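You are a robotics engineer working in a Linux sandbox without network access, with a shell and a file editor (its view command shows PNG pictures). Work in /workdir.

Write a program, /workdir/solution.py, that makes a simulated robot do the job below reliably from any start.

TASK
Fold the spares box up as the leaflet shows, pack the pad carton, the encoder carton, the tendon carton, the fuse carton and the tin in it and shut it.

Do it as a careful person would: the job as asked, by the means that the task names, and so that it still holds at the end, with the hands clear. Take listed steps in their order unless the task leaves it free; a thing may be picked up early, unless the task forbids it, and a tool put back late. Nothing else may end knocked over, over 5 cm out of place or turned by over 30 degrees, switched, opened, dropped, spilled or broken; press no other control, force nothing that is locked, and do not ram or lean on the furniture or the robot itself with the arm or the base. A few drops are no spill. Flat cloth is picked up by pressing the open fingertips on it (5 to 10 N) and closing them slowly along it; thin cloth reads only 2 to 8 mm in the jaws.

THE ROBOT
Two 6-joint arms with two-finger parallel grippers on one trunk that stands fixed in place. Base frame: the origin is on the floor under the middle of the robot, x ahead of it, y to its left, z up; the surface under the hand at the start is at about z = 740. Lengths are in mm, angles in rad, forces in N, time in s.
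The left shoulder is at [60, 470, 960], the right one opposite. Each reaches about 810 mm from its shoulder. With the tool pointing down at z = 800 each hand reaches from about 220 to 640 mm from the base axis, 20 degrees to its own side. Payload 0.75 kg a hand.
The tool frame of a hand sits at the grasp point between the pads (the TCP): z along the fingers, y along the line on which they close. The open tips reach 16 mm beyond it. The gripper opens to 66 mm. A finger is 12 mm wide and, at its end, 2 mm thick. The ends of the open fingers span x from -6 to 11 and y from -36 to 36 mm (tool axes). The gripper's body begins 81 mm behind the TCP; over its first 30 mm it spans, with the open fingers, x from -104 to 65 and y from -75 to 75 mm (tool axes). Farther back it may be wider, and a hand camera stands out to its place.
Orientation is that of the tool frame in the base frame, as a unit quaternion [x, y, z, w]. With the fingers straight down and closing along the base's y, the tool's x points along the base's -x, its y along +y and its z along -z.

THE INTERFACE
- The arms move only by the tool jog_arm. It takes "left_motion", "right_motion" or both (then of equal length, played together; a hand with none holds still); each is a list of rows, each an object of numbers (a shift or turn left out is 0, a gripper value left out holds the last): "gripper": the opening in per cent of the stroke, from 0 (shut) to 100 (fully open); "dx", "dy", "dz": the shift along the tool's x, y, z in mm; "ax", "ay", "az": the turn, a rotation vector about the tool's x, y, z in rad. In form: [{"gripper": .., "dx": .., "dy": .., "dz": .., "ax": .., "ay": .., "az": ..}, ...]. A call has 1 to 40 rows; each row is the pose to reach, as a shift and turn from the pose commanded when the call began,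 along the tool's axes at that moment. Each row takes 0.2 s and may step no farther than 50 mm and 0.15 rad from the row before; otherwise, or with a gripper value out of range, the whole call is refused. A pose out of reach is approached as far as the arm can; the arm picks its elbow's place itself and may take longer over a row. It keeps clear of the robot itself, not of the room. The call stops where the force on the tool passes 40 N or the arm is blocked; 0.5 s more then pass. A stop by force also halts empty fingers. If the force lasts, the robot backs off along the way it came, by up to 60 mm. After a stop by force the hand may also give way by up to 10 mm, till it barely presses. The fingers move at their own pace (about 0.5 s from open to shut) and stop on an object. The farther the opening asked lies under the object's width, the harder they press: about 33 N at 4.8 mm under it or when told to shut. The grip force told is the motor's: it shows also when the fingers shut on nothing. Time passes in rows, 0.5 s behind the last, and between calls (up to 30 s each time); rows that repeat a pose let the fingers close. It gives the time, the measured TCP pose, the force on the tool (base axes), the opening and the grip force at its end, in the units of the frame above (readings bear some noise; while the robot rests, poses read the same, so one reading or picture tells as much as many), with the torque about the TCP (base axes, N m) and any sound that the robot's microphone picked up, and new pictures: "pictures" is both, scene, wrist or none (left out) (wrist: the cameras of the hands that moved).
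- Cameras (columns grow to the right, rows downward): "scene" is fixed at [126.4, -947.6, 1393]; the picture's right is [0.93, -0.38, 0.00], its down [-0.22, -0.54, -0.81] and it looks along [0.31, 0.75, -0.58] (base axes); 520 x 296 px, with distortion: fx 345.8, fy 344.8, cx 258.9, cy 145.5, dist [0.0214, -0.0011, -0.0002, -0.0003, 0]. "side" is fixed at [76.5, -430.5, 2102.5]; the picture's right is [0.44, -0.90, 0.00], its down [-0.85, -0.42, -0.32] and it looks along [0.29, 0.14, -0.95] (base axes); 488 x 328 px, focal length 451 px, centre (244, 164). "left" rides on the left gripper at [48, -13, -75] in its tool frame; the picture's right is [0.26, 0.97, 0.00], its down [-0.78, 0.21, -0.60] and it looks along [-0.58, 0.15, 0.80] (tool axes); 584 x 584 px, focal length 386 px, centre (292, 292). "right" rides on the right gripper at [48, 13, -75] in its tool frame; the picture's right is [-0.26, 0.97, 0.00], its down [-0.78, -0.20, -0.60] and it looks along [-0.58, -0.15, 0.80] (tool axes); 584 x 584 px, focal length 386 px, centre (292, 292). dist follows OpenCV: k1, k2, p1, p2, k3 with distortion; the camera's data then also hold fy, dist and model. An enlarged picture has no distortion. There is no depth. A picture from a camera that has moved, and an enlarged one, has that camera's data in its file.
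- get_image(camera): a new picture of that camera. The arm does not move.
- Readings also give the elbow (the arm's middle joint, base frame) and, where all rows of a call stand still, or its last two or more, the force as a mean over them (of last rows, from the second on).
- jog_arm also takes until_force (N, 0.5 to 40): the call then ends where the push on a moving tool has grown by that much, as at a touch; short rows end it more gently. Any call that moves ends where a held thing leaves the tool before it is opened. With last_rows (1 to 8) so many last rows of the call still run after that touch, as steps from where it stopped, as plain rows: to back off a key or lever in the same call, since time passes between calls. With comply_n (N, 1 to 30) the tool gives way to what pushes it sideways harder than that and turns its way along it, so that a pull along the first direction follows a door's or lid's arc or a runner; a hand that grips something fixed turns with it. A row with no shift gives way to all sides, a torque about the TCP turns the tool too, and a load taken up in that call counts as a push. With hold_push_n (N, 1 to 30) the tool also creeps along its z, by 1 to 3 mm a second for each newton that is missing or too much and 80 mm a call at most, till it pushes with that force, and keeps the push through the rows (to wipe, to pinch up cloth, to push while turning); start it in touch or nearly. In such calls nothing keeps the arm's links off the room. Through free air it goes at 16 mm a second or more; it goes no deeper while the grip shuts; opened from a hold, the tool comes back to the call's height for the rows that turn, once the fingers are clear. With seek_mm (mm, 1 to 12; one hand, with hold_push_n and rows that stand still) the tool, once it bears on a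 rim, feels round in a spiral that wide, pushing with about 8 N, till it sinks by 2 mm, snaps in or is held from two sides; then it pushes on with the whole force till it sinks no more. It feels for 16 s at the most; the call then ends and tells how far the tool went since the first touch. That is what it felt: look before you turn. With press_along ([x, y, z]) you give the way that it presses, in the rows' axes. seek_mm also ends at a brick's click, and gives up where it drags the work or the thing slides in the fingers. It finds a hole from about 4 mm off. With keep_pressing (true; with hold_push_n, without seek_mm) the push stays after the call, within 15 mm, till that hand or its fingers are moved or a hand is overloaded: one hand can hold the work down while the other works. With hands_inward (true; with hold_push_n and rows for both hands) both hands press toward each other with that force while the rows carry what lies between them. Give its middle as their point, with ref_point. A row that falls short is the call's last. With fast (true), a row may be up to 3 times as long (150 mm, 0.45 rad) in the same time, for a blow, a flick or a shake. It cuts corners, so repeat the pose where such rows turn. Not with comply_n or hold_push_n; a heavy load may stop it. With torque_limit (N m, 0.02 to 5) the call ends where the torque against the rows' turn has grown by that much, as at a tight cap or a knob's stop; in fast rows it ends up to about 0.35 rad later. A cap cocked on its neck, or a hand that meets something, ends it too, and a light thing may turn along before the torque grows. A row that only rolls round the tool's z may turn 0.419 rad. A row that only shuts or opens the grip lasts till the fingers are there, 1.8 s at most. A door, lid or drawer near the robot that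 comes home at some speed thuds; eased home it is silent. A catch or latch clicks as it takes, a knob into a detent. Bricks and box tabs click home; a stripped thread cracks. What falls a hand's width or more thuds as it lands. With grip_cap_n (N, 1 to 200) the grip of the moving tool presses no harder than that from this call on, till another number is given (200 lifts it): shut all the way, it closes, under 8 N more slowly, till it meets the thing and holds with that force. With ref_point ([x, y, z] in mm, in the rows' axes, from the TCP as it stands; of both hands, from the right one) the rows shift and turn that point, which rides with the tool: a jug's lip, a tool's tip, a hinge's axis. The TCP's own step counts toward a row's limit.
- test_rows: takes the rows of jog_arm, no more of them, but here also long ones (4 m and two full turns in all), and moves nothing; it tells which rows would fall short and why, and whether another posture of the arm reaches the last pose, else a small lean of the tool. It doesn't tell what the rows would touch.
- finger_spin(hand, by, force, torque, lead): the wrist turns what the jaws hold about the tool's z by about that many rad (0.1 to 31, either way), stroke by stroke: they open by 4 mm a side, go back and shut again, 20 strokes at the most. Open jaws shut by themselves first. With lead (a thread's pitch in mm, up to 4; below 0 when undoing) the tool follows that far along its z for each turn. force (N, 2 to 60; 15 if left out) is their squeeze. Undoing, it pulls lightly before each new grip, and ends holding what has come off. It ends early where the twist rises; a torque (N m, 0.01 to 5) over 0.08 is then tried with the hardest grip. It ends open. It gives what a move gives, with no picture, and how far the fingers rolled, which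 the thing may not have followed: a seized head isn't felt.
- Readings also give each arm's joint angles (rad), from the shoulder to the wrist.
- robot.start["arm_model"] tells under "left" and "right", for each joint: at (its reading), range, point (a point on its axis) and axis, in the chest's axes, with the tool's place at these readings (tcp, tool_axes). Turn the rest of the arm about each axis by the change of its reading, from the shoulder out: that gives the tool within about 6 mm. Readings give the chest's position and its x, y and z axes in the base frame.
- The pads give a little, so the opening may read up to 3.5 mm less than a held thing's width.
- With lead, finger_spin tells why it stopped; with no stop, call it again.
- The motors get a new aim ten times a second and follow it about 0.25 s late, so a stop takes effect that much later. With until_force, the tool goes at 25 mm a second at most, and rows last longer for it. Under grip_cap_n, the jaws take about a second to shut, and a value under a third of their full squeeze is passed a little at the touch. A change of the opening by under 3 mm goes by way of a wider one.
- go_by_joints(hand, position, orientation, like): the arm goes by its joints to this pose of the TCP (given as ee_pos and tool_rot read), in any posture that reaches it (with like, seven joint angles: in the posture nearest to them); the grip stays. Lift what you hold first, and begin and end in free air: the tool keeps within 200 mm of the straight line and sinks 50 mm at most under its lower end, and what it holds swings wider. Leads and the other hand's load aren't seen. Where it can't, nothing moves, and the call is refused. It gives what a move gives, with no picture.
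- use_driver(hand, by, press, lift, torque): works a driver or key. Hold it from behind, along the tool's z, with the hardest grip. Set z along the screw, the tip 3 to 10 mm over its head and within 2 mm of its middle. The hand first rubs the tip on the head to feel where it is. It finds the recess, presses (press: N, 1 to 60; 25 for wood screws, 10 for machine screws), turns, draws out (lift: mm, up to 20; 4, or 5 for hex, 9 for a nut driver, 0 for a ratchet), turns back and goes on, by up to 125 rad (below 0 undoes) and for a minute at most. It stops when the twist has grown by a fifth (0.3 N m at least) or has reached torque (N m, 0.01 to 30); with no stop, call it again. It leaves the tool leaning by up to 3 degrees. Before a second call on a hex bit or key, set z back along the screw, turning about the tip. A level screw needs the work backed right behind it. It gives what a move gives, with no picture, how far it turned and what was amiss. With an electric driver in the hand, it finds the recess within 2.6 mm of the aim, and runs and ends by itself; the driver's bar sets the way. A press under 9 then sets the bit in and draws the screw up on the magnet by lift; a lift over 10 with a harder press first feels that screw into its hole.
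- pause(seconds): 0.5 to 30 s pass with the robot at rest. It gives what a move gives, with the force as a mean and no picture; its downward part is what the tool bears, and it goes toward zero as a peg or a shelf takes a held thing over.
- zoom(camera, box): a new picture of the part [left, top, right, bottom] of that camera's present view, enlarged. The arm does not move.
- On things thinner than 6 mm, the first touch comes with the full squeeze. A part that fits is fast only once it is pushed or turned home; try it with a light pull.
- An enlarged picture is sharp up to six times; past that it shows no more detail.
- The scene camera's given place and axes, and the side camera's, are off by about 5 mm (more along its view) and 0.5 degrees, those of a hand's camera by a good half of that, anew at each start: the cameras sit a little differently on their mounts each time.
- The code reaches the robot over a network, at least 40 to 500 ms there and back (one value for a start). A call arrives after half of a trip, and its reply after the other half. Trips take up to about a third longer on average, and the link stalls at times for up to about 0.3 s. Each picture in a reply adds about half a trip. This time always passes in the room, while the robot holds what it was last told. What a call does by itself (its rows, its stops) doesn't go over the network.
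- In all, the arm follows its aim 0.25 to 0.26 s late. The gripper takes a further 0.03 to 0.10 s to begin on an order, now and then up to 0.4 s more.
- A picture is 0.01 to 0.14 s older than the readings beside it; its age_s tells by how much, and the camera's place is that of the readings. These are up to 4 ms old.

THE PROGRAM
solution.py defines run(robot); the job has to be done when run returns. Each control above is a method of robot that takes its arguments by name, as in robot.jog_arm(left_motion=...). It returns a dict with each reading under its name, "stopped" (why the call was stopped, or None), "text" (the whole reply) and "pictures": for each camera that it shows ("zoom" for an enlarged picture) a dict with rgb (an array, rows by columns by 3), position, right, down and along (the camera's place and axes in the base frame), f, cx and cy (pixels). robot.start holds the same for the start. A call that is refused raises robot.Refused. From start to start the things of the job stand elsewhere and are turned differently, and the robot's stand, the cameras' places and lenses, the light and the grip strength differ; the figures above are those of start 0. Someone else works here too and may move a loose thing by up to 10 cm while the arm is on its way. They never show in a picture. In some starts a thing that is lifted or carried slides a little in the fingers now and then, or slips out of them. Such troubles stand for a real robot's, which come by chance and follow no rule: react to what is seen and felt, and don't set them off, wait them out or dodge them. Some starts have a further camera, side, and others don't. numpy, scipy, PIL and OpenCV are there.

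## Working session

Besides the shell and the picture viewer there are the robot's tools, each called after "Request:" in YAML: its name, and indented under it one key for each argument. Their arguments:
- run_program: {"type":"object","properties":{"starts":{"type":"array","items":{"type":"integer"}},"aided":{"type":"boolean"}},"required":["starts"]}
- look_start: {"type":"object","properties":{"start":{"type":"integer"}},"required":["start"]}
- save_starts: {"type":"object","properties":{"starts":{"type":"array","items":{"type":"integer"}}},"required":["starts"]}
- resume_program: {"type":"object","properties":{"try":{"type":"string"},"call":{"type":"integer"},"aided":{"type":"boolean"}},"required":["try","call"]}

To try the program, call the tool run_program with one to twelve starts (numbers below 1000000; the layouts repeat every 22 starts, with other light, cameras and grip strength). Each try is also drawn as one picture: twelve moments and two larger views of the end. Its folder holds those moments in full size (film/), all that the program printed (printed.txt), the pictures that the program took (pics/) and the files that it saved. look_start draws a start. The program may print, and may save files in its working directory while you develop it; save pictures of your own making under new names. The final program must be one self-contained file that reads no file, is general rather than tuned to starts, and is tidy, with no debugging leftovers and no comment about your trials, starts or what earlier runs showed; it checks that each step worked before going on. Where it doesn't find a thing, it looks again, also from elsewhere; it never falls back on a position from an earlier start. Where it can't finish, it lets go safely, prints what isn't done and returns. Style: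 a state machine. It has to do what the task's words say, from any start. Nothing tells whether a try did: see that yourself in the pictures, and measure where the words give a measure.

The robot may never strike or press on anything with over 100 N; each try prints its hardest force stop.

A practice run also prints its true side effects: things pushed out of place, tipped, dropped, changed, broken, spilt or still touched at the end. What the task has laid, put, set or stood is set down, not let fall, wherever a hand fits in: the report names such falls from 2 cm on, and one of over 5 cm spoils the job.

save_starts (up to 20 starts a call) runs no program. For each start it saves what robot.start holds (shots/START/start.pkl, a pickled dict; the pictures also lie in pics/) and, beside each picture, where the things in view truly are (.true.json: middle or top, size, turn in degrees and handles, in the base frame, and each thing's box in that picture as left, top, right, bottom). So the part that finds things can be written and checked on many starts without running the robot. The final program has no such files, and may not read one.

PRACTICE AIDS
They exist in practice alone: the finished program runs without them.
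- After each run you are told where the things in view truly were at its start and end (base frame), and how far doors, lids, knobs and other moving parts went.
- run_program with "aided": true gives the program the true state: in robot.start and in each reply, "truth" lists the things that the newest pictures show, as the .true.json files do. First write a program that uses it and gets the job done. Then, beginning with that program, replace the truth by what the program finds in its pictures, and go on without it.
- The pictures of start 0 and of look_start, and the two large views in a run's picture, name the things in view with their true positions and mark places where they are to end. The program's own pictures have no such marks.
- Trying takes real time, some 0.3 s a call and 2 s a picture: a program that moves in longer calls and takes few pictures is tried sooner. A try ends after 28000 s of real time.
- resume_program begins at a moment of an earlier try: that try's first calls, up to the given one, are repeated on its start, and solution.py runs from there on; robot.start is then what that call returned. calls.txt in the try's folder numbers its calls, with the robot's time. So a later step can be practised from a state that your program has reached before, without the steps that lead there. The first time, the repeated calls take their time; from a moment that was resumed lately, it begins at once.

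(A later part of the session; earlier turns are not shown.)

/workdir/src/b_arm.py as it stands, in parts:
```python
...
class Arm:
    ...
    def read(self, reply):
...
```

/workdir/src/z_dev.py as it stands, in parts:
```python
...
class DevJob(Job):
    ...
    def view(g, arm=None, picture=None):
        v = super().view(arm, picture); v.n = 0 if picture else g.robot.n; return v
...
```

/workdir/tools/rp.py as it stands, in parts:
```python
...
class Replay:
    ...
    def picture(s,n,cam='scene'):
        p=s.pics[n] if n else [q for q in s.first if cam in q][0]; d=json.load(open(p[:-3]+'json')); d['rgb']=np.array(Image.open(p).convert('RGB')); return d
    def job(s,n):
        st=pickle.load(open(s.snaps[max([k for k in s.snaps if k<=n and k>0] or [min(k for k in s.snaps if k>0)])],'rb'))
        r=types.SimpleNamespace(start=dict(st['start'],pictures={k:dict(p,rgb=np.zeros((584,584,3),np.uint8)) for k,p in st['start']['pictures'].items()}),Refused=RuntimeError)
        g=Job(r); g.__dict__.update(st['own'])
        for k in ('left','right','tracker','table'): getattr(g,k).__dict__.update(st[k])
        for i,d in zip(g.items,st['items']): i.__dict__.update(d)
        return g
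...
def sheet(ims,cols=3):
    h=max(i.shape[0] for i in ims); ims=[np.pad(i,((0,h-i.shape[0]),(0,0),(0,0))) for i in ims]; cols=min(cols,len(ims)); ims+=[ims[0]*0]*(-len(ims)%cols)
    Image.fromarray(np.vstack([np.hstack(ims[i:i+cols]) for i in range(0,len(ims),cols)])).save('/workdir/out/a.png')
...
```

```bash
cd /workdir; cat src/d_vision.py
```

```text
# ---------------------------------------------------------------- pictures

class View:
    """A picture with its camera.

    Colours are logarithms, taken against the table's own: `red` is log(red / green), `yellow` is
    log(green / blue). Card is a little redder than the table; so is the table in the card's shade.
    """

    def __init__(self, picture, arm=None):
        self.picture, self.arm = picture, arm
        self.camera = arm.name if arm else "scene"
        axes = Rotation.from_matrix(np.column_stack([picture[k] for k in ("right", "down", "along")]))
        self.given = self.frame = pose(picture["position"], axes.as_matrix())
        if arm:
            self.motors = arm.motors.copy()
            self.mount = np.linalg.inv(arm.fk(arm.motors)) @ self.given
        log = np.log(cv2.GaussianBlur(picture["rgb"].astype(np.float32), (0, 0), 0.8) + 4)
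        self.tones = np.dstack([log[..., 0] - log[..., 1], log[..., 1] - log[..., 2], log.max(axis=2)])

    def tones_at(self, grid, wanted=True):
        """The colours at the wanted points of a grid, as far as they are in view and well lit."""
        tones = self.plan(self.tones, grid)
        return tones[wanted & (tones[..., 2] > np.log(70))]

    def balance(self, samples):
        """Takes the table's colour from samples that are, for a good part, of the table."""
        samples = samples[samples[:, 1] > np.percentile(samples[:, 1], 70) - 0.15]
        tone = np.median(samples[np.abs(samples[:, 0] - np.percentile(samples[:, 0], 20)) < 0.03], axis=0)
        self.red, self.yellow, self.light = np.moveaxis(self.tones - tone, 2, 0)
        red, yellow, light = self.red, self.yellow, self.light
        self.ground = (red > -0.036) & (red < 0.25) & (np.abs(yellow - 0.135) < 0.225)
        self.card = self.ground * np.clip((red - np.maximum(0.047, 0.01 - 0.1 * light)) / 0.025, 0, 1)
        self.bare = (np.abs(red) < 0.036) & (yellow > -0.09) & (yellow < 0.2) & (light > -0.65)
        self.white = (red > -0.16) & (red < 0.01) & (yellow > -0.35) & (yellow < -0.12) & (light > -0.5)

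    @property
    def eye(self):
        return self.frame[:3, 3]

    def project(self, points):
        p = self.picture
        local = (points - self.eye) @ self.frame[:3, :3]
        xy = local[..., :2] / np.maximum(local[..., 2:], 1.0)
        if "dist" in p:
            square = np.minimum((xy ** 2).sum(axis=-1, keepdims=True), 2.0)
            xy = xy * (1 + p["dist"][0] * square + p["dist"][1] * square ** 2)
        return xy * (p["f"], p.get("fy", p["f"])) + (p["cx"], p["cy"])

    def gradient(self, points, normals):
        """How far each point's image moves along its normal as the point moves in space."""
        at = self.project(points)
        return np.column_stack([((self.project(points + 0.1 * axis) - at) * normals).sum(axis=1) / 0.1
                                for axis in np.eye(3)])

    @staticmethod
    def sample(image, pixels, outside=np.nan):
        return map_coordinates(image, [pixels[..., 1] - 0.5, pixels[..., 0] - 0.5], order=1, cval=outside)

    def plan(self, image, grid):
        """The image's values at a grid of points; zero outside the picture."""
        pixels = np.clip(self.project(grid) - 0.5, -9, 9999).astype(np.float32)
        pixels[(grid - self.eye) @ self.frame[:3, 2] < 20] = -9
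        return cv2.remap(image.astype(np.float32), pixels, None, cv2.INTER_LINEAR)

    def shadow(self, solids, origin, size, step):
        """A mask of the grid cells on the table that convex solids hide from this camera."""
        mask = np.zeros(size, np.uint8)
        for points in solids:
            stretch = (self.eye[2] - origin[2]) / np.maximum(self.eye[2] - points[:, 2:], 25)
            cells = (self.eye + (points - self.eye) * stretch - origin)[:, 1::-1] / step
            cv2.fillConvexPoly(mask, cv2.convexHull(np.rint(cells * 8).astype(np.int32)), 1, shift=3)
        return mask

    def paint(self, polygons):
        """A mask of the pixels that the polygons cover."""
        mask = np.zeros(self.tones.shape[:2], np.uint8)
        for polygon in polygons:
            depth = (polygon - self.eye) @ self.frame[:3, 2] - 15
            kept = []
            for a, b, da, db in zip(polygon, np.roll(polygon, -1, axis=0), depth, np.roll(depth, -1)):
                kept += [a] * int(da > 0) + [a + (b - a) * da / (da - db + 1e-9)] * int(da * db < 0)
            if len(kept) > 2:
                cv2.fillPoly(mask, [np.rint((self.project(np.array(kept)) - 0.5) * 8).astype(np.int32)], 1, shift=3)
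        return mask

    def steps(self, pixels, normals, reach):
        """Along each normal, the offset (px) at which card gives way to what lies behind; nan if none."""
        offsets = np.arange(-reach - 4, reach + 4.01, 0.5)
        beside = normals[:, None, None, ::-1] * (-1, 1) * vec(-2, 0, 2)[:, None]
        grid = pixels[:, None, None] + normals[:, None, None] * offsets[:, None, None] + beside
        red = self.sample(self.red, grid).mean(axis=2)
        light = self.sample(self.light, grid, -9.0).min(axis=2)
        inner, outer = red[:, :-16], red[:, 16:]
        drop = red[:, 5:-11] - red[:, 11:-5]
        offsets = offsets[8:-8]
        fits = ((inner - outer > 0.035) & (inner > 0.04) & (inner < 0.22) & (outer > -0.18) & (outer < 0.08)
                & (light[:, :-16] > -1.5) & (light[:, 16:] > np.where(outer > 0.005, -1.5, -0.85)))
        score = np.where(fits, np.minimum(drop, 0.1 + 0.1 * drop), 0) * np.exp(-0.25 * (offsets / reach) ** 2)
        rows, best = np.arange(len(pixels)), np.clip(np.nan_to_num(score).argmax(axis=1), 1, len(offsets) - 2)
        before, peak, after = (drop[rows, best + k] for k in (-1, 0, 1))
        fine = np.clip(0.25 * (before - after) / np.minimum(before - 2 * peak + after, -1e-6), -0.5, 0.5)
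        return np.where(score[rows, best] > 0.02, offsets[best] + fine, np.nan)


def level_grid(centre, half, step, height=TABLE):
    """Points on a level plane, rows along x and columns along y."""
    x, y = (c + step * np.arange(-n, n + 1) for c, n in zip(centre, np.rint(np.multiply(half, (1, 1)) / step)))
    return np.dstack([*np.meshgrid(x, y, indexing="ij"), np.full((len(x), len(y)), height)])


def kernel(size):
    return cv2.getStructuringElement(cv2.MORPH_ELLIPSE, (size, size))


class Matcher:
    """Slides a shape over the table and sums, in each view, the evidence that it covers."""

    def __init__(self, evidence, centre, radius, reach, step, height=TABLE):
        """`evidence` pairs views with images that are 1 on the thing and -1 on what it would hide."""
        self.step, self.count = step, int(np.ceil(reach / step))
        cells = int(np.ceil(radius / step))
        grid = level_grid(centre, (cells + self.count) * step, step, height)
        self.origin, self.size = grid[self.count, self.count], (2 * cells + 1,) * 2
        self.places = level_grid(centre, self.count * step, step)[..., :2]
        self.maps = [(view, view.plan(image, grid)) for view, image in evidence]

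    def scores(self, solids, rim=0):
        """For each place, the area (mm²) that speaks for the solids.

        With a rim of some cells, it is how well they stand out from that rim instead: 1 at best.
        """
        total = np.zeros(self.places.shape[:2])
        for view, evidence in self.maps:
            mask = view.shadow(solids, self.origin, self.size, self.step)
            wider = cv2.dilate(mask, kernel(2 * rim + 1))
            column, row, columns, rows = cv2.boundingRect(wider)
            if rows:
                weights = (mask / mask.sum() - (wider - mask) / (wider - mask).sum()) / 2 if rim else mask * float(self.step) ** 2
                window = evidence[row:row + rows + 2 * self.count, column:column + columns + 2 * self.count]
                template = weights[row:row + rows, column:column + columns].astype(np.float32)
                total += cv2.matchTemplate(window, template, cv2.TM_CCORR)
        return total

    def best(self, scores):
        return scores.max(), self.places[np.unravel_index(scores.argmax(), scores.shape)]


# ---------------------------------------------------------------- tracking the box

SHAKE = vec(0.3, 0.3, 0.3, 0.001, 0.001, 0.001)        # by how much a single picture's camera may be off


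class Tracker:
    """A Kalman filter on the box's place and creases, the joints' zeros and the cameras' mounts."""

    PLACE = slice(0, 3)
    ANGLES = slice(3, 17)
    BOX = slice(0, 17)
    ZERO = {"left": slice(17, 23), "right": slice(23, 29)}
    MOUNT = {"left": slice(29, 35), "right": slice(35, 41), "scene": slice(41, 47)}
    RIG = slice(17, 47)
    SHAKE = slice(47, 53)

    def __init__(self):
        self.x = np.zeros(53)
        self.locked = set()             # creases that can no longer move
        self.cov = np.diag(np.r_[[20, 20, 0.1], [1e-3] * 14, [0.015, 0.005, 0.008, 0.05, 0.05, 0.07] * 2,
                                 [4, 4, 4, 0.005, 0.005, 0.005] * 2, [6, 6, 6, 0.008, 0.008, 0.008], SHAKE] ** 2)

    @property
    def place(self):
        return self.x[self.PLACE].copy()

    @property
    def box(self):
        return on_table(self.place)

    @property
    def angles(self):
        return dict(zip(CREASES, np.degrees(self.x[self.ANGLES])))

    @property
    def spread(self):
        return np.sqrt(np.diag(self.cov))

    def reset(self, index, values, spread):
        """Forgets what is known of some entries, and puts a guess in its place."""
        self.x[index] = values
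        self.cov[index, :] = self.cov[:, index] = 0
        index = np.atleast_1d(np.arange(len(self.x))[index])
        self.cov[index, index] = np.square(spread)

    def expect(self, crease, degrees, spread):
        self.reset(3 + CREASES.index(crease), np.radians(degrees), np.radians(spread))

    def loosen(self, distance, degrees=1.0):
        """Allows for the box having slid about that far, and its raised panels having given that much."""
        self.reset(self.PLACE, self.place, np.maximum(self.spread[self.PLACE], (distance, distance, distance / 220)))
        for (crease, angle), spread in zip(self.angles.items(), np.degrees(self.spread[self.ANGLES])):
            if crease not in self.locked:
                self.expect(crease, angle, max(spread, degrees if angle > 5 and crease != "rim" else degrees / 8))

    def lock(self, angles):
        self.locked |= set(angles)
        for crease, angle in angles.items():
            self.expect(crease, angle, 0.05)

    def fix_rig(self):
        """Takes the joints' zeros and the cameras' mounts as known from now on."""
        self.reset(self.RIG, self.x[self.RIG], self.spread[self.RIG] / 100)

    def aim(self, view):
        """Sets the view's camera where the filter has it."""
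        mount = self.x[self.MOUNT[view.camera]] + self.x[self.SHAKE]
        nominal = view.arm.fk(view.motors + self.x[self.ZERO[view.camera]]) @ view.mount if view.arm else view.given
        view.frame = nominal @ pose(mount[:3], rot(mount[3:]))

    def solids(self):
        return [carry(frame, PANELS[name][3]) for name, frame in folded(self.angles, self.box).items()]

    def search(self, views):
        """Moves the box and its doubtful creases, within their spread, to where they cover card best."""
        guess, spread = self.x.copy(), self.spread
        evidence = [(view, view.card - view.bare) for view in views]
        doubtful = [2] + [i for i in range(3, 17) if spread[i] > np.radians(2.5)]
        reach = 2.5 * spread[:2].max()
        for attempt in range(3):
            step = np.clip(reach / 12, 2.5, 5)
            matcher = Matcher(evidence, self.x[:2], 400, reach, step)
            unlikely = 30 * (((matcher.places - guess[:2]) / spread[:2]) ** 2).sum(axis=2)
            before = self.x.copy()
            for i in doubtful:
                pitch = step / 200 if i == 2 else np.radians(1.5 if CREASES[i - 3] in ("back", "lid") else 3)
                values = np.arange(0, min(2.5 * spread[i], np.pi), pitch)
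                values = guess[i] + np.r_[values, -values[1:]]
                if i > 2:
                    values = values[(values > -0.1) & (values < 2.3)]
                elif attempt:
                    values = self.x[2] + pitch * np.arange(-3, 4)
                trials = []
                for self.x[i] in values:
                    score, place = matcher.best(matcher.scores(self.solids()) - unlikely)
                    trials.append((score - 30 * ((self.x[i] - guess[i]) / spread[i]) ** 2, self.x[i], *place))
                _, self.x[i], *place = max(trials)
            self.x[:2] = place
            if np.abs(self.x - before)[:2].max() < 4 and np.abs(self.x - before)[2:17].max() < 0.05:
                break
            reach = min(reach, 20)

    def jacobian(self, view, points, normals, panels):
        """How each point's image moves along its normal with each entry of the filter."""
        grad = view.gradient(points, normals)
        out = np.zeros((len(points), len(self.x)))

        def about(axis, point):
            return np.cross(points - point, grad) @ axis

        out[:, :2], out[:, 2] = grad[:, :2], about(Z, self.box[:3, 3])
        frames = folded(self.angles, self.box)
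        for i, crease in enumerate(CREASES):
            frame = frames[crease]
            out[:, 3 + i] = CARRIES[i][panels] * about(frame[:3, :3] @ HINGES[crease], carry(frame, PANELS[crease][1]))
        axes = view.frame[:3, :3]
        camera = -np.hstack([grad @ axes, np.cross(points - view.eye, grad) @ axes])
        out[:, self.MOUNT[view.camera]] = out[:, self.SHAKE] = camera
        if view.arm:
            _, axes, pivots = view.arm.chain(view.motors + self.x[self.ZERO[view.camera]])
            out[:, self.ZERO[view.camera]] = -np.column_stack([about(a, p) for a, p in zip(axes, pivots)])
        return out

    def outline(self, view):
        """Points of the box's silhouette: on the flat blank, their panels, their pixels and normals."""
        frames = folded(self.angles, self.box)
        mask = view.paint([carry(frames[name], panel[3] + Z * face * CARD / 2)
                           for name, panel in PANELS.items() for face in (-1, 1)])
        flat, outward, panels = EDGES
        points, pixels = self.placed(flat, panels), view.project(self.placed(flat, panels))

        def image_of(direction):
            return view.project(self.placed(flat + direction, panels)) - pixels

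        normals = unit(image_of(np.cross(outward, Z))[:, ::-1] * (-1, 1) + 1e-9)
        normals *= np.sign((image_of(outward) * normals).sum(axis=1))[:, None]
        flat = flat + np.outer(np.sign((image_of(Z) * normals).sum(axis=1)), Z) * CARD / 2
        pixels = view.project(self.placed(flat, panels))
        free = np.all([view.sample(mask, pixels + normals * gap, 1) == 0 for gap in (2.5, 4, 6)], axis=0)
        free &= (points - view.eye) @ view.frame[:3, 2] > 25
        return flat[free], panels[free], pixels[free], normals[free]

    def placed(self, flat, panels):
        frames = np.array(list(folded(self.angles, self.box).values()))[panels]
        return np.einsum("nij,nj->ni", frames[:, :3, :3], flat) + frames[:, :3, 3]

    def promise(self, view):
        """The information that a picture from this place would add; the fingers hide its lower half."""
        self.aim(view)
        flat, panels, pixels, normals = self.outline(view)
        rows = self.jacobian(view, self.placed(flat, panels), normals, panels)[pixels[:, 1] < view.picture["cy"]]
        return rows.T @ rows / 4

    def fit(self, views, search=True):
        """Fits the filter to the silhouettes in the views; gives the number of edge points that match."""
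        self.reset(self.SHAKE, 0, SHAKE)
        prior, information = self.x.copy(), np.linalg.inv(self.cov)
        for view in views:
            self.aim(view)
        if search:
            self.search(views)
        reaches = []
        for view in views:
            flat, panels, _, normals = self.outline(view)
            jacobian = self.jacobian(view, self.placed(flat, panels), normals, panels)
            spread = np.sqrt(((jacobian @ self.cov) * jacobian).sum(axis=1))
            reaches.append(min(2.5 * np.percentile(np.r_[spread, 1], 80), (12 if view.arm else 5) if search else 50))
        for shrink in (1, 0.7, 0.4, 0) if search else (1, 1, 0.7, 0.5, 0.35, 0.2, 0.1, 0.05, 0):
            matches = []
            for view, reach in zip(views, reaches):
                self.aim(view)
                reach = np.ceil(max(reach * shrink, 3))
                flat, panels, pixels, normals = self.outline(view)
                offsets = view.steps(pixels, normals, reach)
                good = np.isfinite(offsets)
                matches.append((view, reach, flat[good], panels[good], normals[good],
                                (pixels + normals * offsets[:, None])[good]))
            for narrowing in (3, 5, 8):
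                total, pull, matched = information.copy(), information @ (self.x - prior), 0
                for view, reach, flat, panels, normals, seen in matches:
                    self.aim(view)
                    points = self.placed(flat, panels)
                    miss = ((view.project(points) - seen) * normals).sum(axis=1)
                    jacobian = self.jacobian(view, points, normals, panels)
                    weight = 0.4 / (max(0.6, reach / narrowing) ** 2 + miss ** 2)
                    total += jacobian.T @ (jacobian * weight[:, None])
                    pull += jacobian.T @ (weight * miss)
                    matched += (np.abs(miss) < 1.5).sum()
                self.x -= np.linalg.solve(total, pull)
        self.cov = np.linalg.inv(total)
        self.x[self.SHAKE] = 0
        for view in views:
            self.aim(view)
        return matched

    def mismatch(self, view):
        """The area (mm²) in which the view shows table under the model, or card close round it, shade aside."""
        grid, solids = level_grid(self.x[:2], 420, 3), self.solids()
        roofs = [solid * (1, 1, 0) + Z * TABLE for solid in solids if solid[:, 2].max() > TABLE + 20]
        mask, shade = (view.shadow(each, grid[0, 0], grid.shape[:2], 3) for each in (solids, roofs))
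        slack = kernel(3 if view.arm else 5)
        near = cv2.dilate(mask, slack) | cv2.dilate(shade, kernel(17))
        around = (cv2.dilate(mask, kernel(31)) > near) & (grid[..., 0] < 590)
        wrong = around * (view.plan(view.card, grid) > 0.75) | cv2.erode(mask, slack) * (view.plan(view.bare, grid) > 0.5)
        facing = unit(view.eye - grid)[..., 2]
        return int(9 * (facing * cv2.morphologyEx(wrong, cv2.MORPH_OPEN, np.ones((2, 2), np.uint8))).sum())
```

```bash
cd /workdir; cat src/e_table.py src/f_rig.py
```

```text
# ---------------------------------------------------------------- the table and the things to pack

class Item:
    """A thing to pack. Its frame lies under its middle, with x along its length."""

    def __init__(self, name, size, slot, colour):
        self.name, self.size, self.slot, self.colour = name, vec(*size), vec(*slot), colour
        self.round = name == "tin"
        self.radius = size[0] / 2 if self.round else np.hypot(*size[:2]) / 2
        self.place = None               # (x, y, yaw), once it is found
        self.base = 0.0                 # the height of what it lies on
        self.refuted = []               # places where it seemed to be but was not
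        self.packed = False
        if self.round:
            outline = [(cosd(a) / 2, sind(a) / 2) for a in range(0, 360, 30)]
        else:
            outline = list(itertools.product((-0.5, 0, 0.5), repeat=2))
        self.top = np.array([(x, y, 1.0) for x, y in outline]) * self.size

    def points(self, place=None):
        """Points of its top and bottom."""
        place = self.place if place is None else place
        return carry(on_table(place, self.base), np.vstack([self.top, self.top * (1, 1, 0)]))

    def find(self, view, centre, reach, step, allowed=None):
        """Looks for it within reach of the centre; gives its place and how well that matches (1 at best)."""
        evidence = self.colour(view) * 1.0 - view.ground
        matcher = Matcher([(view, evidence)], centre, self.radius + 65, reach, step)
        barred = 0 if allowed is None else np.where(allowed(matcher.places), 0, 1e9)
        trials = []
        for yaw in (0,) if self.round else np.arange(0, np.pi, step / 50):
            solid = self.points((*centre, yaw))[:len(self.top) if self.round else None]
            score, place = matcher.best(matcher.scores([solid], rim=int(np.ceil(9 / step))) - barred)
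            trials.append((score, *place, yaw))
        return vec(*max(trials)[1:]), max(trials)[0]

    def share(self, view, mask, place):
        """How much of its top, if it lay at the place, would be in the view's mask."""
        top = carry(on_table(place, self.base), self.top * (0.8, 0.8, 1))
        return np.mean(view.sample(mask * 1.0, view.project(top), 0))


def make_items():
    """Each with its length, width and height, its place (x, y, yaw) in the box, and its colour."""
    return [
        Item("pad carton", (62, 40, 19), (-33, -40, np.pi / 2), lambda v: (v.red > 0.35) & (v.yellow < 0.4)),
        Item("encoder carton", (48, 42, 20), (28, -50, np.pi / 2), lambda v: (v.red < -0.2) & (v.yellow < -0.33)),
        Item("tendon carton", (55, 36, 18), (-33, 33, np.pi / 2),
             lambda v: (v.red < -0.2) & (v.yellow > -0.2) & (v.yellow < 0.35)),
        Item("fuse carton", (50, 28, 18), (28, 43, 0), lambda v: (v.yellow > 0.4) & (v.red > 0.03)),
        Item("tin", (43, 43, 18), (28, 1, 0), lambda v: v.white),
    ]


class Table:
    """A map of the table top, gathered from pictures."""

    STEP = 5
    GRID = level_grid((475, -175), (325, 625), STEP)

    def __init__(self):
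        self.seen_bare, self.seen_white, self.covered = np.zeros((3, *self.GRID.shape[:2]), np.uint8)
        self.bare = self.known = self.seen_bare > 0
        self.clutter = np.zeros((0, 3))                         # points on what may stand to the right of the work
        self.front, self.end = 150.0, 450.0                     # x of its near edge, y of its left end
        self.foot = np.full(self.GRID.shape[1], 600.0)          # x of the leaflet's foot, for each y

    def note(self, view, box):
        for seen, mask in ((self.seen_bare, view.bare), (self.seen_white, view.white)):
            seen |= cv2.morphologyEx((view.plan(mask, self.GRID) > 0.7).astype(np.uint8), cv2.MORPH_OPEN, kernel(3))
        self.covered = self.footprint([box])
        _, parts = cv2.connectedComponents(self.seen_bare | cv2.dilate(self.covered, kernel(7)))
        self.bare = (self.seen_bare > 0) & (parts == np.median(parts[self.covered > 0]))
        x, y = self.GRID[..., 0], self.GRID[..., 1]
        self.front = np.percentile(np.where(self.bare, x, 400).min(axis=0)[np.abs(y[0] + 150) < 300], 10)
        self.end = np.percentile(np.where(self.bare, y, 0).max(axis=1)[np.abs(x[:, 0] - 430) < 170], 80)
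        sheet = cv2.morphologyEx(self.seen_white & ~self.bare & (x > 560) & (y < self.end), cv2.MORPH_CLOSE, kernel(3))
        _, parts, sizes, _ = cv2.connectedComponentsWithStats(sheet)
        self.foot = np.where((sheet > 0) & (sizes[parts, cv2.CC_STAT_AREA] > 150), x, 900).min(axis=0)
        self.known = cv2.morphologyEx(self.bare | self.covered, cv2.MORPH_CLOSE, kernel(15)) > 0
        unknown = (self.holds(self.GRID, 30) & (y < -440) & (x < 700) & ~self.known)[::4, ::4]
        self.clutter = np.vstack([self.GRID[::4, ::4][unknown] + Z * height for height in (30, 80)])

    def cells(self, points):
        """The rows and columns of the map that points lie in."""
        index = np.rint((np.asarray(points)[..., :2] - self.GRID[0, 0, :2]) / self.STEP).astype(int)
        return tuple(np.moveaxis(np.clip(index, 0, np.subtract(self.GRID.shape[:2], 1)), -1, 0))

    def paint(self, solids):
        mask = np.zeros(self.GRID.shape[:2], np.uint8)
        for points in solids:
            cv2.fillConvexPoly(mask, cv2.convexHull(np.column_stack(self.cells(points)[::-1]).astype(np.int32)), 1)
        return mask

    def footprint(self, boxes):
        """The cells that the flat blank covers in any of these poses."""
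        return self.paint([carry(box, panel[3]) for box in boxes for panel in PANELS.values()])

    def holds(self, points, margin=0.0):
        """Whether points lie over the table, in front of the leaflet."""
        x, y = points[..., 0], points[..., 1]
        return (x > self.front + margin) & (y < self.end - margin) & (x < self.foot[self.cells(points)[1]] - margin)

    def leaflet(self):
        """Points on the leaflet, which leans away from the robot."""
        feet = np.column_stack([self.foot, self.GRID[0, :, 1], np.full(len(self.foot), TABLE)])[::4]
        return np.vstack([feet[feet[:, 0] < 790] + (0.4 * z, 0, z) for z in range(0, 270, 22)])

    def room(self, taken):
        """Each cell's distance from the taken cells and from what is not known as table."""
        return distance_transform_edt((self.known > taken) & self.holds(self.GRID) & (self.GRID[..., 1] > -480)) * self.STEP
# ---------------------------------------------------------------- hands and eyes together

DETOURS = sorted(itertools.product((0, 0.25, 0.5), (0, 0.05, 0.1, 0.2, 0.35)), key=lambda d: d[0] + d[1])
WANTED = np.r_[[1, 1, 0.005], [0.025] * 14, [0.001] * 12, [0.5, 0.5, 0.5, 0.001, 0.001, 0.001] * 3]
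MISMATCH = 1500.0               # mm² of a picture that may disagree with the box's model


def cramp(room, wanted=15):
    """The cost of having less room than wanted."""
    return (max(wanted - room, 0) / 5) ** 2


class Rig(Hands):
    """The hands with their cameras, and what these have told of the table and the things on it."""

    def __init__(self, robot):
        super().__init__(robot)
        self.tracker, self.table, self.items = Tracker(), Table(), make_items()
        self.random = np.random.default_rng(0)
        self.misfits = 0                # pictures that the model has not fitted, in the present step
        self.table_tones = {name: np.zeros((0, 3)) for name in ("left", "right", "scene")}
        self.cameras = {arm.name: View(robot.start["pictures"][arm.name], arm) for arm in (self.left, self.right)}

    def angle(self, crease):
        return self.tracker.angles[crease]

    # ---- travel

    def obstacles(self, arm, but=None, planning=False):
        """Points of all that stands up from the table, and of the other hand unless that can make way."""
        other = self.other(arm)
        points = [self.tracker.placed(*SURFACE), self.table.leaflet(), self.table.clutter]
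        points += [item.points() for item in self.items if item.place is not None and item is not but]
        if other.busy or not planning:
            points.append(carry(other.pose, block_points(hand_blocks(other.width), 4)))
        points = np.vstack(points)
        return points[points[:, 2] > TABLE + 7]

    def fly(self, arm, there, opening=None, margin=18.0):
        """Sweeps by the joints to a pose, on the least detour that keeps clear of everything."""
        opening = arm.opening if opening is None else opening
        start, end = arm.goal, arm.solve(there)
        blocks, obstacles = hand_blocks(max(opening, arm.width), arm.load), self.obstacles(arm)
        routes = []
        for swing, rise in DETOURS:
            detour = vec(-swing, -rise, 0, 0, 0, 0)
            corners = [start, start + detour, end + detour, end] if detour.any() else [start, end]
            path = [q for a, b in zip(corners, corners[1:]) for q in arm.sweep(a, b)]
            hands = [arm.fk(start)] + [arm.fk(a + (b - a) * k) for a, b in zip([start] + path, path) for k in (0.5, 1)]
            room = np.array([clearance(hand, blocks, obstacles) for hand in hands])
            way = np.cumsum([0] + [np.dot(apart(a, b), (1, 60)) for a, b in zip(hands, hands[1:])])
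            wanted = np.minimum(margin, np.minimum(room[0] + 0.15 * way, room[-1] + 0.15 * (way[-1] - way)) - 2)
            if np.all(np.array(path) - arm.zero > arm.limits[:, 0]):
                routes.append(((room - wanted).min(), path))
                if routes[-1][0] >= 0:
                    break
        spare, path = max(routes, key=lambda route: route[0])
        if spare < 3 - margin:
            raise Trouble(f"the {arm.name} hand has no free way")
        self.play(arm, [(q, opening, np.zeros(6)) for q in path])

    def rest(self, arm, **options):
        """Takes a hand to where it waits, high up on its own side."""
        there = hand_pose((330, 400 * np.sign(arm.shoulder[1]), 960), -Z, Y)
        if apart(there, arm.aimed)[0] > 20:
            self.fly(arm, there, **options)

    def make_way(self, arm):
        if not self.other(arm).busy:
            self.rest(self.other(arm))

    # ---- looking

    def view(self, arm=None, picture=None):
        """A new picture from a hand's camera or the scene's; the first ones teach the table's colour."""
        camera = arm.name if arm else "scene"
        view = View(picture or self.call("get_image", camera=camera)["pictures"][camera], arm)
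        self.tracker.aim(view)
        if len(self.table_tones[camera]) < 3000:
            samples = view.tones_at(Table.GRID, cv2.erode(self.table.bare * np.uint8(1), kernel(5)) > 0) if arm else []
            if len(samples) < 100:
                samples = view.tones_at(level_grid((435, -100), (185, 300), 6))
            self.table_tones[camera] = np.vstack([self.table_tones[camera], samples])
        if not len(self.table_tones[camera]):
            raise Trouble(f"the {camera} camera shows no table")
        view.balance(self.table_tones[camera])
        return view

    def fit(self, views, search=True):
        """Corrects the tracker by the views; gives the area in which a hand's view then disagrees with it."""
        self.tracker.fit(views, search)
        for arm in (self.left, self.right):
            zero = self.tracker.x[Tracker.ZERO[arm.name]].copy()
            arm.goal, arm.zero = arm.goal + zero - arm.zero, zero
        return max([0] + [self.tracker.mismatch(view) for view in views if view.arm])

    def look(self, arm):
        """Corrects the tracker by a picture from where the hand is."""
        view, before = self.view(arm), copy.deepcopy(self.tracker.__dict__)
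        if self.fit([view]) > MISMATCH * max(1, self.misfits):
            self.tracker.__dict__ = before
            self.misfits += 1
            raise Trouble("the box does not look as it should")
        return view

    def viewpoints(self, arm, targets, count, distances=(180, 320)):
        """Joint vectors, well clear of everything, from which the hand's camera looks at some of the targets."""
        blocks, obstacles, found = hand_blocks(STROKE), self.obstacles(arm), []
        for _ in range(6000):
            along = unit(vec(*self.random.uniform(-0.9, 0.9, 2), -1))
            hand = hand_pose((0, 0, 0), along, rot(Z * self.random.uniform(-np.pi, np.pi)) @ Y)
            camera = hand @ self.cameras[arm.name].mount
            sight = camera[:3, :3] @ unit(vec(0, -0.25, 1))
            hand[:3, 3] = self.random.choice(targets) - sight * self.random.uniform(*distances) - camera[:3, 3]
            q = arm.ik(hand, margin=0.2) if sight[2] < -0.55 and hand[0, 3] > 240 else None
            if q is not None and abs(q[3]) < 1.2 and abs(q[5]) < 2.5 and clearance(hand, blocks, obstacles) > 45:
                found.append(q)
                if len(found) == count:
                    break
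        return sorted(found, key=lambda q: len(arm.sweep(arm.goal, q)))

    def vantage(self, arm, candidates, toll):
        """Goes to that candidate from which a picture tells most, less a toll for each row of the way."""
        model, known, costs = copy.copy(self.cameras[arm.name]), np.linalg.inv(self.tracker.cov), []
        for q in candidates:
            model.motors = q - arm.zero
            left = np.linalg.inv(known + self.tracker.promise(model))[:len(WANTED), :len(WANTED)]
            costs.append(np.linalg.slogdet(np.eye(len(WANTED)) + left / np.outer(WANTED, WANTED))[1]
                         + toll * len(arm.sweep(arm.goal, q)))
        if not costs:
            raise Trouble(f"the {arm.name} hand finds no place to look from")
        q = candidates.pop(np.argmin(costs))
        if q is not arm.goal:
            self.fly(arm, arm.fk(q), margin=25)

    def doubtful(self):
        """Points of the panels whose creases are least known."""
        doubt = self.tracker.spread[Tracker.ANGLES]
        flat, _, panels = EDGES
        chosen = CARRIES[doubt > 0.5 * doubt.max()].any(axis=0)[panels]
        return self.tracker.placed(flat[chosen], panels[chosen])

    def inspect(self, arm):
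        """Looks at the box from such places that its place and its creases become known."""
        self.make_way(arm)
        for _ in range(3):
            self.vantage(arm, [arm.goal] + self.viewpoints(arm, self.doubtful(), 90)[:24], 0.2)
            self.look(arm)
            if self.known():
                break

    def known(self):
        return np.all(self.tracker.spread[Tracker.BOX] < 2.2 * WANTED[Tracker.BOX])

    def approach(self, arm, hover, opening):
        """Goes to hover(), a pose that depends on where the box is, and looks from there."""
        for _ in range(3):
            there = hover()
            self.fly(arm, there, opening)
            self.tracker.loosen(3)
            self.look(arm)
            if apart(there, hover())[0] < 8:
                return
        raise Trouble("the box keeps moving")

    def calibrate(self):
        """Finds the flat blank, and by it the joints' zeros and the cameras' mounts; gives the views."""
        views = [self.view(picture=self.robot.start["pictures"]["scene"])] if self.left.told is None else []
        for arm in (self.right, self.left):
            self.rest(arm, margin=60)
        views.append(self.view())
        tracker = self.tracker
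        tracker.__init__()
        tracker.reset(tracker.PLACE, (400, -150, 0), (110, 130, 1.2))
        tracker.search(views)
        tracker.reset(tracker.PLACE, tracker.place, (10, 10, 0.05))
        self.fit(views, search=False)
        self.table.__init__()
        for view in views:
            self.table.note(view, tracker.box)
        for arm in (self.right, self.left):
            candidates = self.viewpoints(arm, tracker.placed(*SURFACE), 60, (200, 330))
            for _ in range(6):
                self.vantage(arm, candidates, 0.05)
                views.append(self.view(arm))
                self.fit(views[-1:], search=False)
            self.rest(arm)
        self.table.__init__()
        for view in views:
            tracker.aim(view)
            self.table.note(view, tracker.box)
        if sum(tracker.mismatch(view) > MISMATCH for view in views if view.arm) > 1:
            raise Trouble("the pictures of the blank disagree")
        tracker.fix_rig()
        return views

    def survey(self):
        """Finds the box anew, wherever it has got to, from the scene's camera and both hands'."""
        tracker = self.tracker
        for doubt in (1, 2, 3):
            before = copy.deepcopy(tracker.__dict__)
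            tracker.loosen(25 * doubt, 6 * doubt)
            views = [self.view()]
            tracker.search(views)
            for arm in (self.right, self.left):
                self.make_way(arm)
                self.vantage(arm, self.viewpoints(arm, tracker.placed(*SURFACE), 30, (300, 400)), 0.05)
                views.append(self.view(arm))
            if self.fit(views) < MISMATCH or doubt == 3:
                break
            tracker.__dict__ = before
        if not self.known():
            self.inspect(self.left if self.doubtful()[:, 1].mean() > 0 else self.right)
```

```bash
cd /workdir; export OMP_NUM_THREADS=1 OPENBLAS_NUM_THREADS=1; cat tools/rp.py; ls runs/095_start125 | head -20; grep -v "held thing" runs/095_start125/say.txt | tail -60 | cut -c1-200
```

```text
# replay helpers: R=Replay('069',14); R.look(364) -> (job, views, entry);  python3 tools/rp.py RUN START CALL... draws out/a.png
import sys,glob,json,pickle,types,os
os.environ['OMP_NUM_THREADS']=os.environ['OPENBLAS_NUM_THREADS']='1'
from PIL import Image
for _f in sorted(glob.glob('/workdir/src/[a-y]_*.py')): exec(compile(open(_f).read(),_f,'exec'))
np.set_printoptions(suppress=True,linewidth=220,precision=1)
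def short(c): return c if isinstance(c,str) else c[0][0]+''.join('+' if k>0 else '-' for k in c[1:])
class Replay:
    def __init__(s,run,start):
        s.dir=glob.glob(f'/workdir/runs/{run}*_start{start}')[0]; s.log=pickle.load(open(s.dir+'/log.pkl','rb'))
        calls=[int(l.split()[0]) for l in open(s.dir+'/calls.txt') if 'get_image' in l]
        pics=sorted(glob.glob(s.dir+'/pics/*.png'),key=lambda p:int(os.path.basename(p).split('_')[0]))
        s.first=[p for p in pics if os.path.basename(p).startswith('000_')]; pics=[p for p in pics if p not in s.first]
        s.pics=dict(zip(calls[::-1],pics[::-1])); s.snaps={int(os.path.basename(p).split('_')[1]):p for p in glob.glob(s.dir+'/snap_*.pkl')}
    def picture(s,n,cam='scene'):
        p=s.pics[n] if n else [q for q in s.first if cam in q][0]; d=json.load(open(p[:-3]+'json')); d['rgb']=np.array(Image.open(p).convert('RGB')); return d
    def job(s,n):
        st=pickle.load(open(s.snaps[max([k for k in s.snaps if k<=n and k>0] or [min(k for k in s.snaps if k>0)])],'rb'))
        r=types.SimpleNamespace(start=dict(st['start'],pictures={k:dict(p,rgb=np.zeros((584,584,3),np.uint8)) for k,p in st['start']['pictures'].items()}),Refused=RuntimeError)
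        g=Job(r); g.__dict__.update(st['own'])
        for k in ('left','right','tracker','table'): getattr(g,k).__dict__.update(st[k])
        for i,d in zip(g.items,st['items']): i.__dict__.update(d)
        return g
    def look(s,n):
        e=[e for e in s.log if e['n']==n][0]; g=s.job(n); g.tracker.x,g.tracker.cov=e['before'][0].copy(),e['before'][1].astype(float); vs=[]
        for cam,k,m in e['views']:
            arm=None if cam=='scene' else getattr(g,cam)
            if arm: arm.motors=m
            vs.append(g.view(arm,s.picture(k,cam)))
        return g,vs,e
def draw(g,v,size=584):
    im=v.picture['rgb'].copy(); g.tracker.aim(v); a=im.copy()
    a[v.card>.5]=a[v.card>.5]*.5+(120,0,0); a[v.bare]=a[v.bare]*.6+(0,70,0)
    for p in g.tracker.solids():
        if ((p-v.eye)@v.frame[:3,2]>15).all(): cv2.polylines(a,[np.rint((v.project(p)-.5)*8).astype(np.int32)],True,(0,255,255),1,cv2.LINE_AA,3)
    return cv2.resize(a,(size,int(size*a.shape[0]/a.shape[1])),interpolation=cv2.INTER_AREA)
def errs(g,e):
    A=g.tracker.angles; S=dict(zip(CREASES,np.degrees(g.tracker.spread[3:17])))
    return f"err {(g.tracker.place-e['box'])*(1,1,57.3) if e['box'] is not None else ''} "+' '.join(f"{short(c)}={A[c]:.0f}~{S[c]:.1f}({t:.0f})" for c,t in e['truth'].items() if abs(A[c]-t)>1.5)
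def sheet(ims,cols=3):
    h=max(i.shape[0] for i in ims); ims=[np.pad(i,((0,h-i.shape[0]),(0,0),(0,0))) for i in ims]; cols=min(cols,len(ims)); ims+=[ims[0]*0]*(-len(ims)%cols)
    Image.fromarray(np.vstack([np.hstack(ims[i:i+cols]) for i in range(0,len(ims),cols)])).save('/workdir/out/a.png')
if __name__=='__main__':
    R=Replay(sys.argv[1],sys.argv[2]); ims=[]
    for n in map(int,sys.argv[3:]):
        g,vs,e=R.look(n); ok=g.fit(vs,e['search']); print(n,ok,[g.tracker.mismatch(v) for v in vs],errs(g,e)); ims+=[draw(g,v,480) for v in vs]
    sheet(ims)
calls.txt
film
film.png
log.pkl
pics
printed.txt
say.txt
snap_000_get_ready.pkl
snap_031_fold_sides.pkl
snap_049_fold_sides.pkl
snap_066_fold_sides.pkl
snap_083_fold_sides.pkl
snap_099_fold_sides.pkl
snap_112_fold_sides.pkl
snap_126_fold_sides.pkl
snap_140_fold_sides.pkl
snap_150_fold_sides.pkl
snap_166_fold_sides.pkl
snap_179_fold_sides.pkl
snap_193_fold_sides.pkl
   760 look r mis=[0] box [390.8 -41.1  -0.5] err [ 2.8 -0.1 -0.5] front=89 rim=78 inner=102 back=19(21) flap=58 s+=89 e++=90 e+-=90~6(86) w+=93 s-=92 e-+=90 e--=78~6(86) w-=88
   762 look r mis=[0] box [390.8 -41.1  -0.5] err [ 2.8 -0.1 -0.5] front=89 rim=78(82) inner=102 back=19(21) flap=58 s+=89 e++=90 e+-=86~3 w+=93 s-=92(89) e-+=90 e--=80~3(86) w-=88
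   764 look r mis=[0] box [390.8 -41.2  -0.5] err [ 2.8 -0.2 -0.5] front=89 rim=78(82) inner=102 back=19(21) flap=59 s+=89 e++=90 e+-=86 w+=93 s-=92(89) e-+=90 e--=83(86) w-=88
764 t=1360 pack search encoder carton
   spot enc 0.45  [283.0, 219.0]
   spot enc 0.45  [283.0, 219.0]
   spot enc 0.45  [283.0, 219.0]
   spot enc 0.84 [283. 219.] [283.0, 219.0]
772 t=1369 pack transfer l encoder carton lean 36 [418.4 -91.4  -1.6] True
  TROUBLE 774 transfer the encoder carton is not where it was
774 t=1376 pack withdraw
775 t=1381 pack survey
   781 look srl mis=[0, 0, 0] box [390.9 -41.8  -0.3] err [ 2.9 -0.8 -0.3] front=90 rim=78(82) inner=102(97) back=19 flap=58 s+=89 e++=90 e+-=91 w+=93 s-=92(89) e-+=90 e--=81~6 w-=87
   783 look r mis=[0] box [390.9 -41.7  -0.4] err [ 2.9 -0.7 -0.4] front=90 rim=78 inner=102 back=19(21) flap=58 s+=89 e++=90 e+-=91(86) w+=93 s-=92 e-+=90 e--=81~6(86) w-=87
   784 look r mis=[0] box [390.9 -41.6  -0.4] err [ 2.9 -0.6 -0.4] front=90 rim=78 inner=102 back=19(21) flap=58 s+=89 e++=90 e+-=90(86) w+=93 s-=92 e-+=90 e--=81~6(86) w-=87
   785 look r mis=[0] box [391.  -41.6  -0.4] err [ 3.  -0.6 -0.4] front=90 rim=78 inner=102 back=19(21) flap=58 s+=89 e++=90 e+-=90(86) w+=93 s-=92 e-+=90 e--=81~6(86) w-=87
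785 t=1402 pack search encoder carton
   spot enc 0.39  [283.0, 219.0]
   spot enc 0.39  [283.0, 219.0]
   spot enc 0.13  [283.0, 219.0]
   spot enc 0.13  [283.0, 219.0]
   spot enc 0.13  [283.0, 219.0]
   spot enc 0.13  [283.0, 219.0]
   spot enc 0.13  [283.0, 219.0]
   spot enc 0.13  [283.0, 219.0]
   spot enc 0.13  [283.0, 219.0]
   spot enc 0.13  [283.0, 219.0]
   spot enc 0.13  [283.0, 219.0]
   spot enc 0.13  [283.0, 219.0]
   spot enc 0.13  [283.0, 219.0]
   spot enc 0.13  [283.0, 219.0]
   spot enc 0.13  [283.0, 219.0]
   spot enc 0.13  [283.0, 219.0]
   spot enc 0.13  [283.0, 219.0]
   spot enc 0.13  [283.0, 219.0]
   spot enc 0.13  [283.0, 219.0]
   spot enc 0.13  [283.0, 219.0]
   spot enc 0.13  [283.0, 219.0]
  TROUBLE 826 search the encoder carton is nowhere to be seen
826 t=1463 pack withdraw
827 t=1467 pack survey
   833 look srl mis=[0, 0, 0] box [390.1 -41.4  -0.2] err [ 2.1 -0.4 -0.2] front=90 rim=78(82) inner=102(97) back=19 flap=58 s+=89 e++=90 e+-=94(86) w+=93 s-=92(89) e-+=90 e--=80~6(86) w-=88
   835 look r mis=[0] box [390.1 -41.4  -0.3] err [ 2.1 -0.4 -0.3] front=90 rim=78 inner=102 back=19(21) flap=58 s+=89 e++=90 e+-=94(86) w+=93 s-=92 e-+=90 e--=80~6(86) w-=88
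   836 look r mis=[0] box [390.1 -41.4  -0.3] err [ 2.1 -0.4 -0.3] front=90 rim=78 inner=102 back=18(21) flap=58 s+=89 e++=90 e+-=94(86) w+=93 s-=92 e-+=90 e--=80~6(86) w-=88
   837 look r mis=[0] box [390.1 -41.4  -0.3] err [ 2.1 -0.4 -0.3] front=90 rim=78 inner=102 back=18(21) flap=58 s+=89 e++=90 e+-=94(86) w+=93 s-=92 e-+=90 e--=80~6(86) w-=88
837 t=1484 pack search encoder carton
   spot enc 0.46  [283.0, 219.0]
   spot enc 0.46  [283.0, 219.0]
   spot enc 0.44  [283.0, 219.0]
   spot enc 0.79 [285. 219.] [283.0, 219.0]
844 t=1495 pack transfer l encoder carton lean 36 [417.8 -91.5  -1.6] True
  TROUBLE 846 transfer the encoder carton is not where it was
846 t=1504 pack withdraw
847 t=1508 pack survey
   853 look srl mis=[0, 0, 0] box [390.9 -41.   -0.5] err [ 2.9 -0.  -0.5] front=90 rim=78(82) inner=102(97) back=18 flap=58 s+=89 e++=90 e+-=98 w+=93 s-=92(89) e-+=90 e--=81~6(86) w-=88
   855 look r mis=[0] box [390.9 -41.   -0.5] err [ 2.9  0.  -0.5] front=90 rim=78 inner=102 back=18(21) flap=58 s+=89 e++=90 e+-=98(86) w+=93 s-=92 e-+=90 e--=81~6(86) w-=88
   856 look r mis=[0] box [390.9 -41.   -0.5] err [ 2.9  0.  -0.5] front=90 rim=78 inner=102 back=18(21) flap=58 s+=89 e++=90 e+-=98(86) w+=93 s-=92 e-+=90 e--=81~6(86) w-=88
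   857 look r mis=[0] box [390.9 -41.   -0.6] err [ 2.9  0.  -0.6] front=90 rim=78 inner=102 back=18(21) flap=58 s+=89 e++=90 e+-=98(86) w+=93 s-=92 e-+=90 e--=81~6(86) w-=88
857 t=1528 pack withdraw
END 857 pack t=1528 real=3513 cpu=89 box [390.9 -41.   -0.6] err [ 2.9  0.  -0.6] front=90 rim=78 inner=102 back=18(21) flap=58 s+=89 e++=90 e+-=98(86) w+=93 s-=92 e-+=90 e--=81~6(86) w-=88
```

```bash
cd /workdir; export OMP_NUM_THREADS=1 OPENBLAS_NUM_THREADS=1; cat > /tmp/a.py <<'E'
exec(open('/workdir/tools/rp.py').read().split("if __name__")[0])
R=Replay('095',125)
print([k for k in R.pics if 620<k<635 or 764<k<776])
ims=[]
for n in (774,):
    g=R.job(n); p=R.picture(n); 
    print(R.pics[n])
    v=g.view(g.left,p); it=g.items[1]
    v.frame=v.given
    a=p['rgb'].copy(); b=a.copy(); m=it.colour(v); b[m]=(255,0,255); b[v.ground]=b[v.ground]*.5+(0,90,0)
    ims+=[a,b]
    ys,xs=np.nonzero((v.red<-0.15)&(v.yellow<-0.2)); print(np.percentile(v.red[ys,xs],[5,25,50,75,95]).round(2).tolist(),np.percentile(v.yellow[ys,xs],[5,25,50,75,95]).round(2).tolist())
sheet(ims,2)
E
python3 /tmp/a.py
```

```text
[774, 772, 770, 768, 766, 632, 630, 628]
/workdir/runs/095_start125/pics/829_left.png
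[-0.66, -0.64, -0.62, -0.41, -0.18] [-0.67, -0.66, -0.65, -0.54, -0.34]
```

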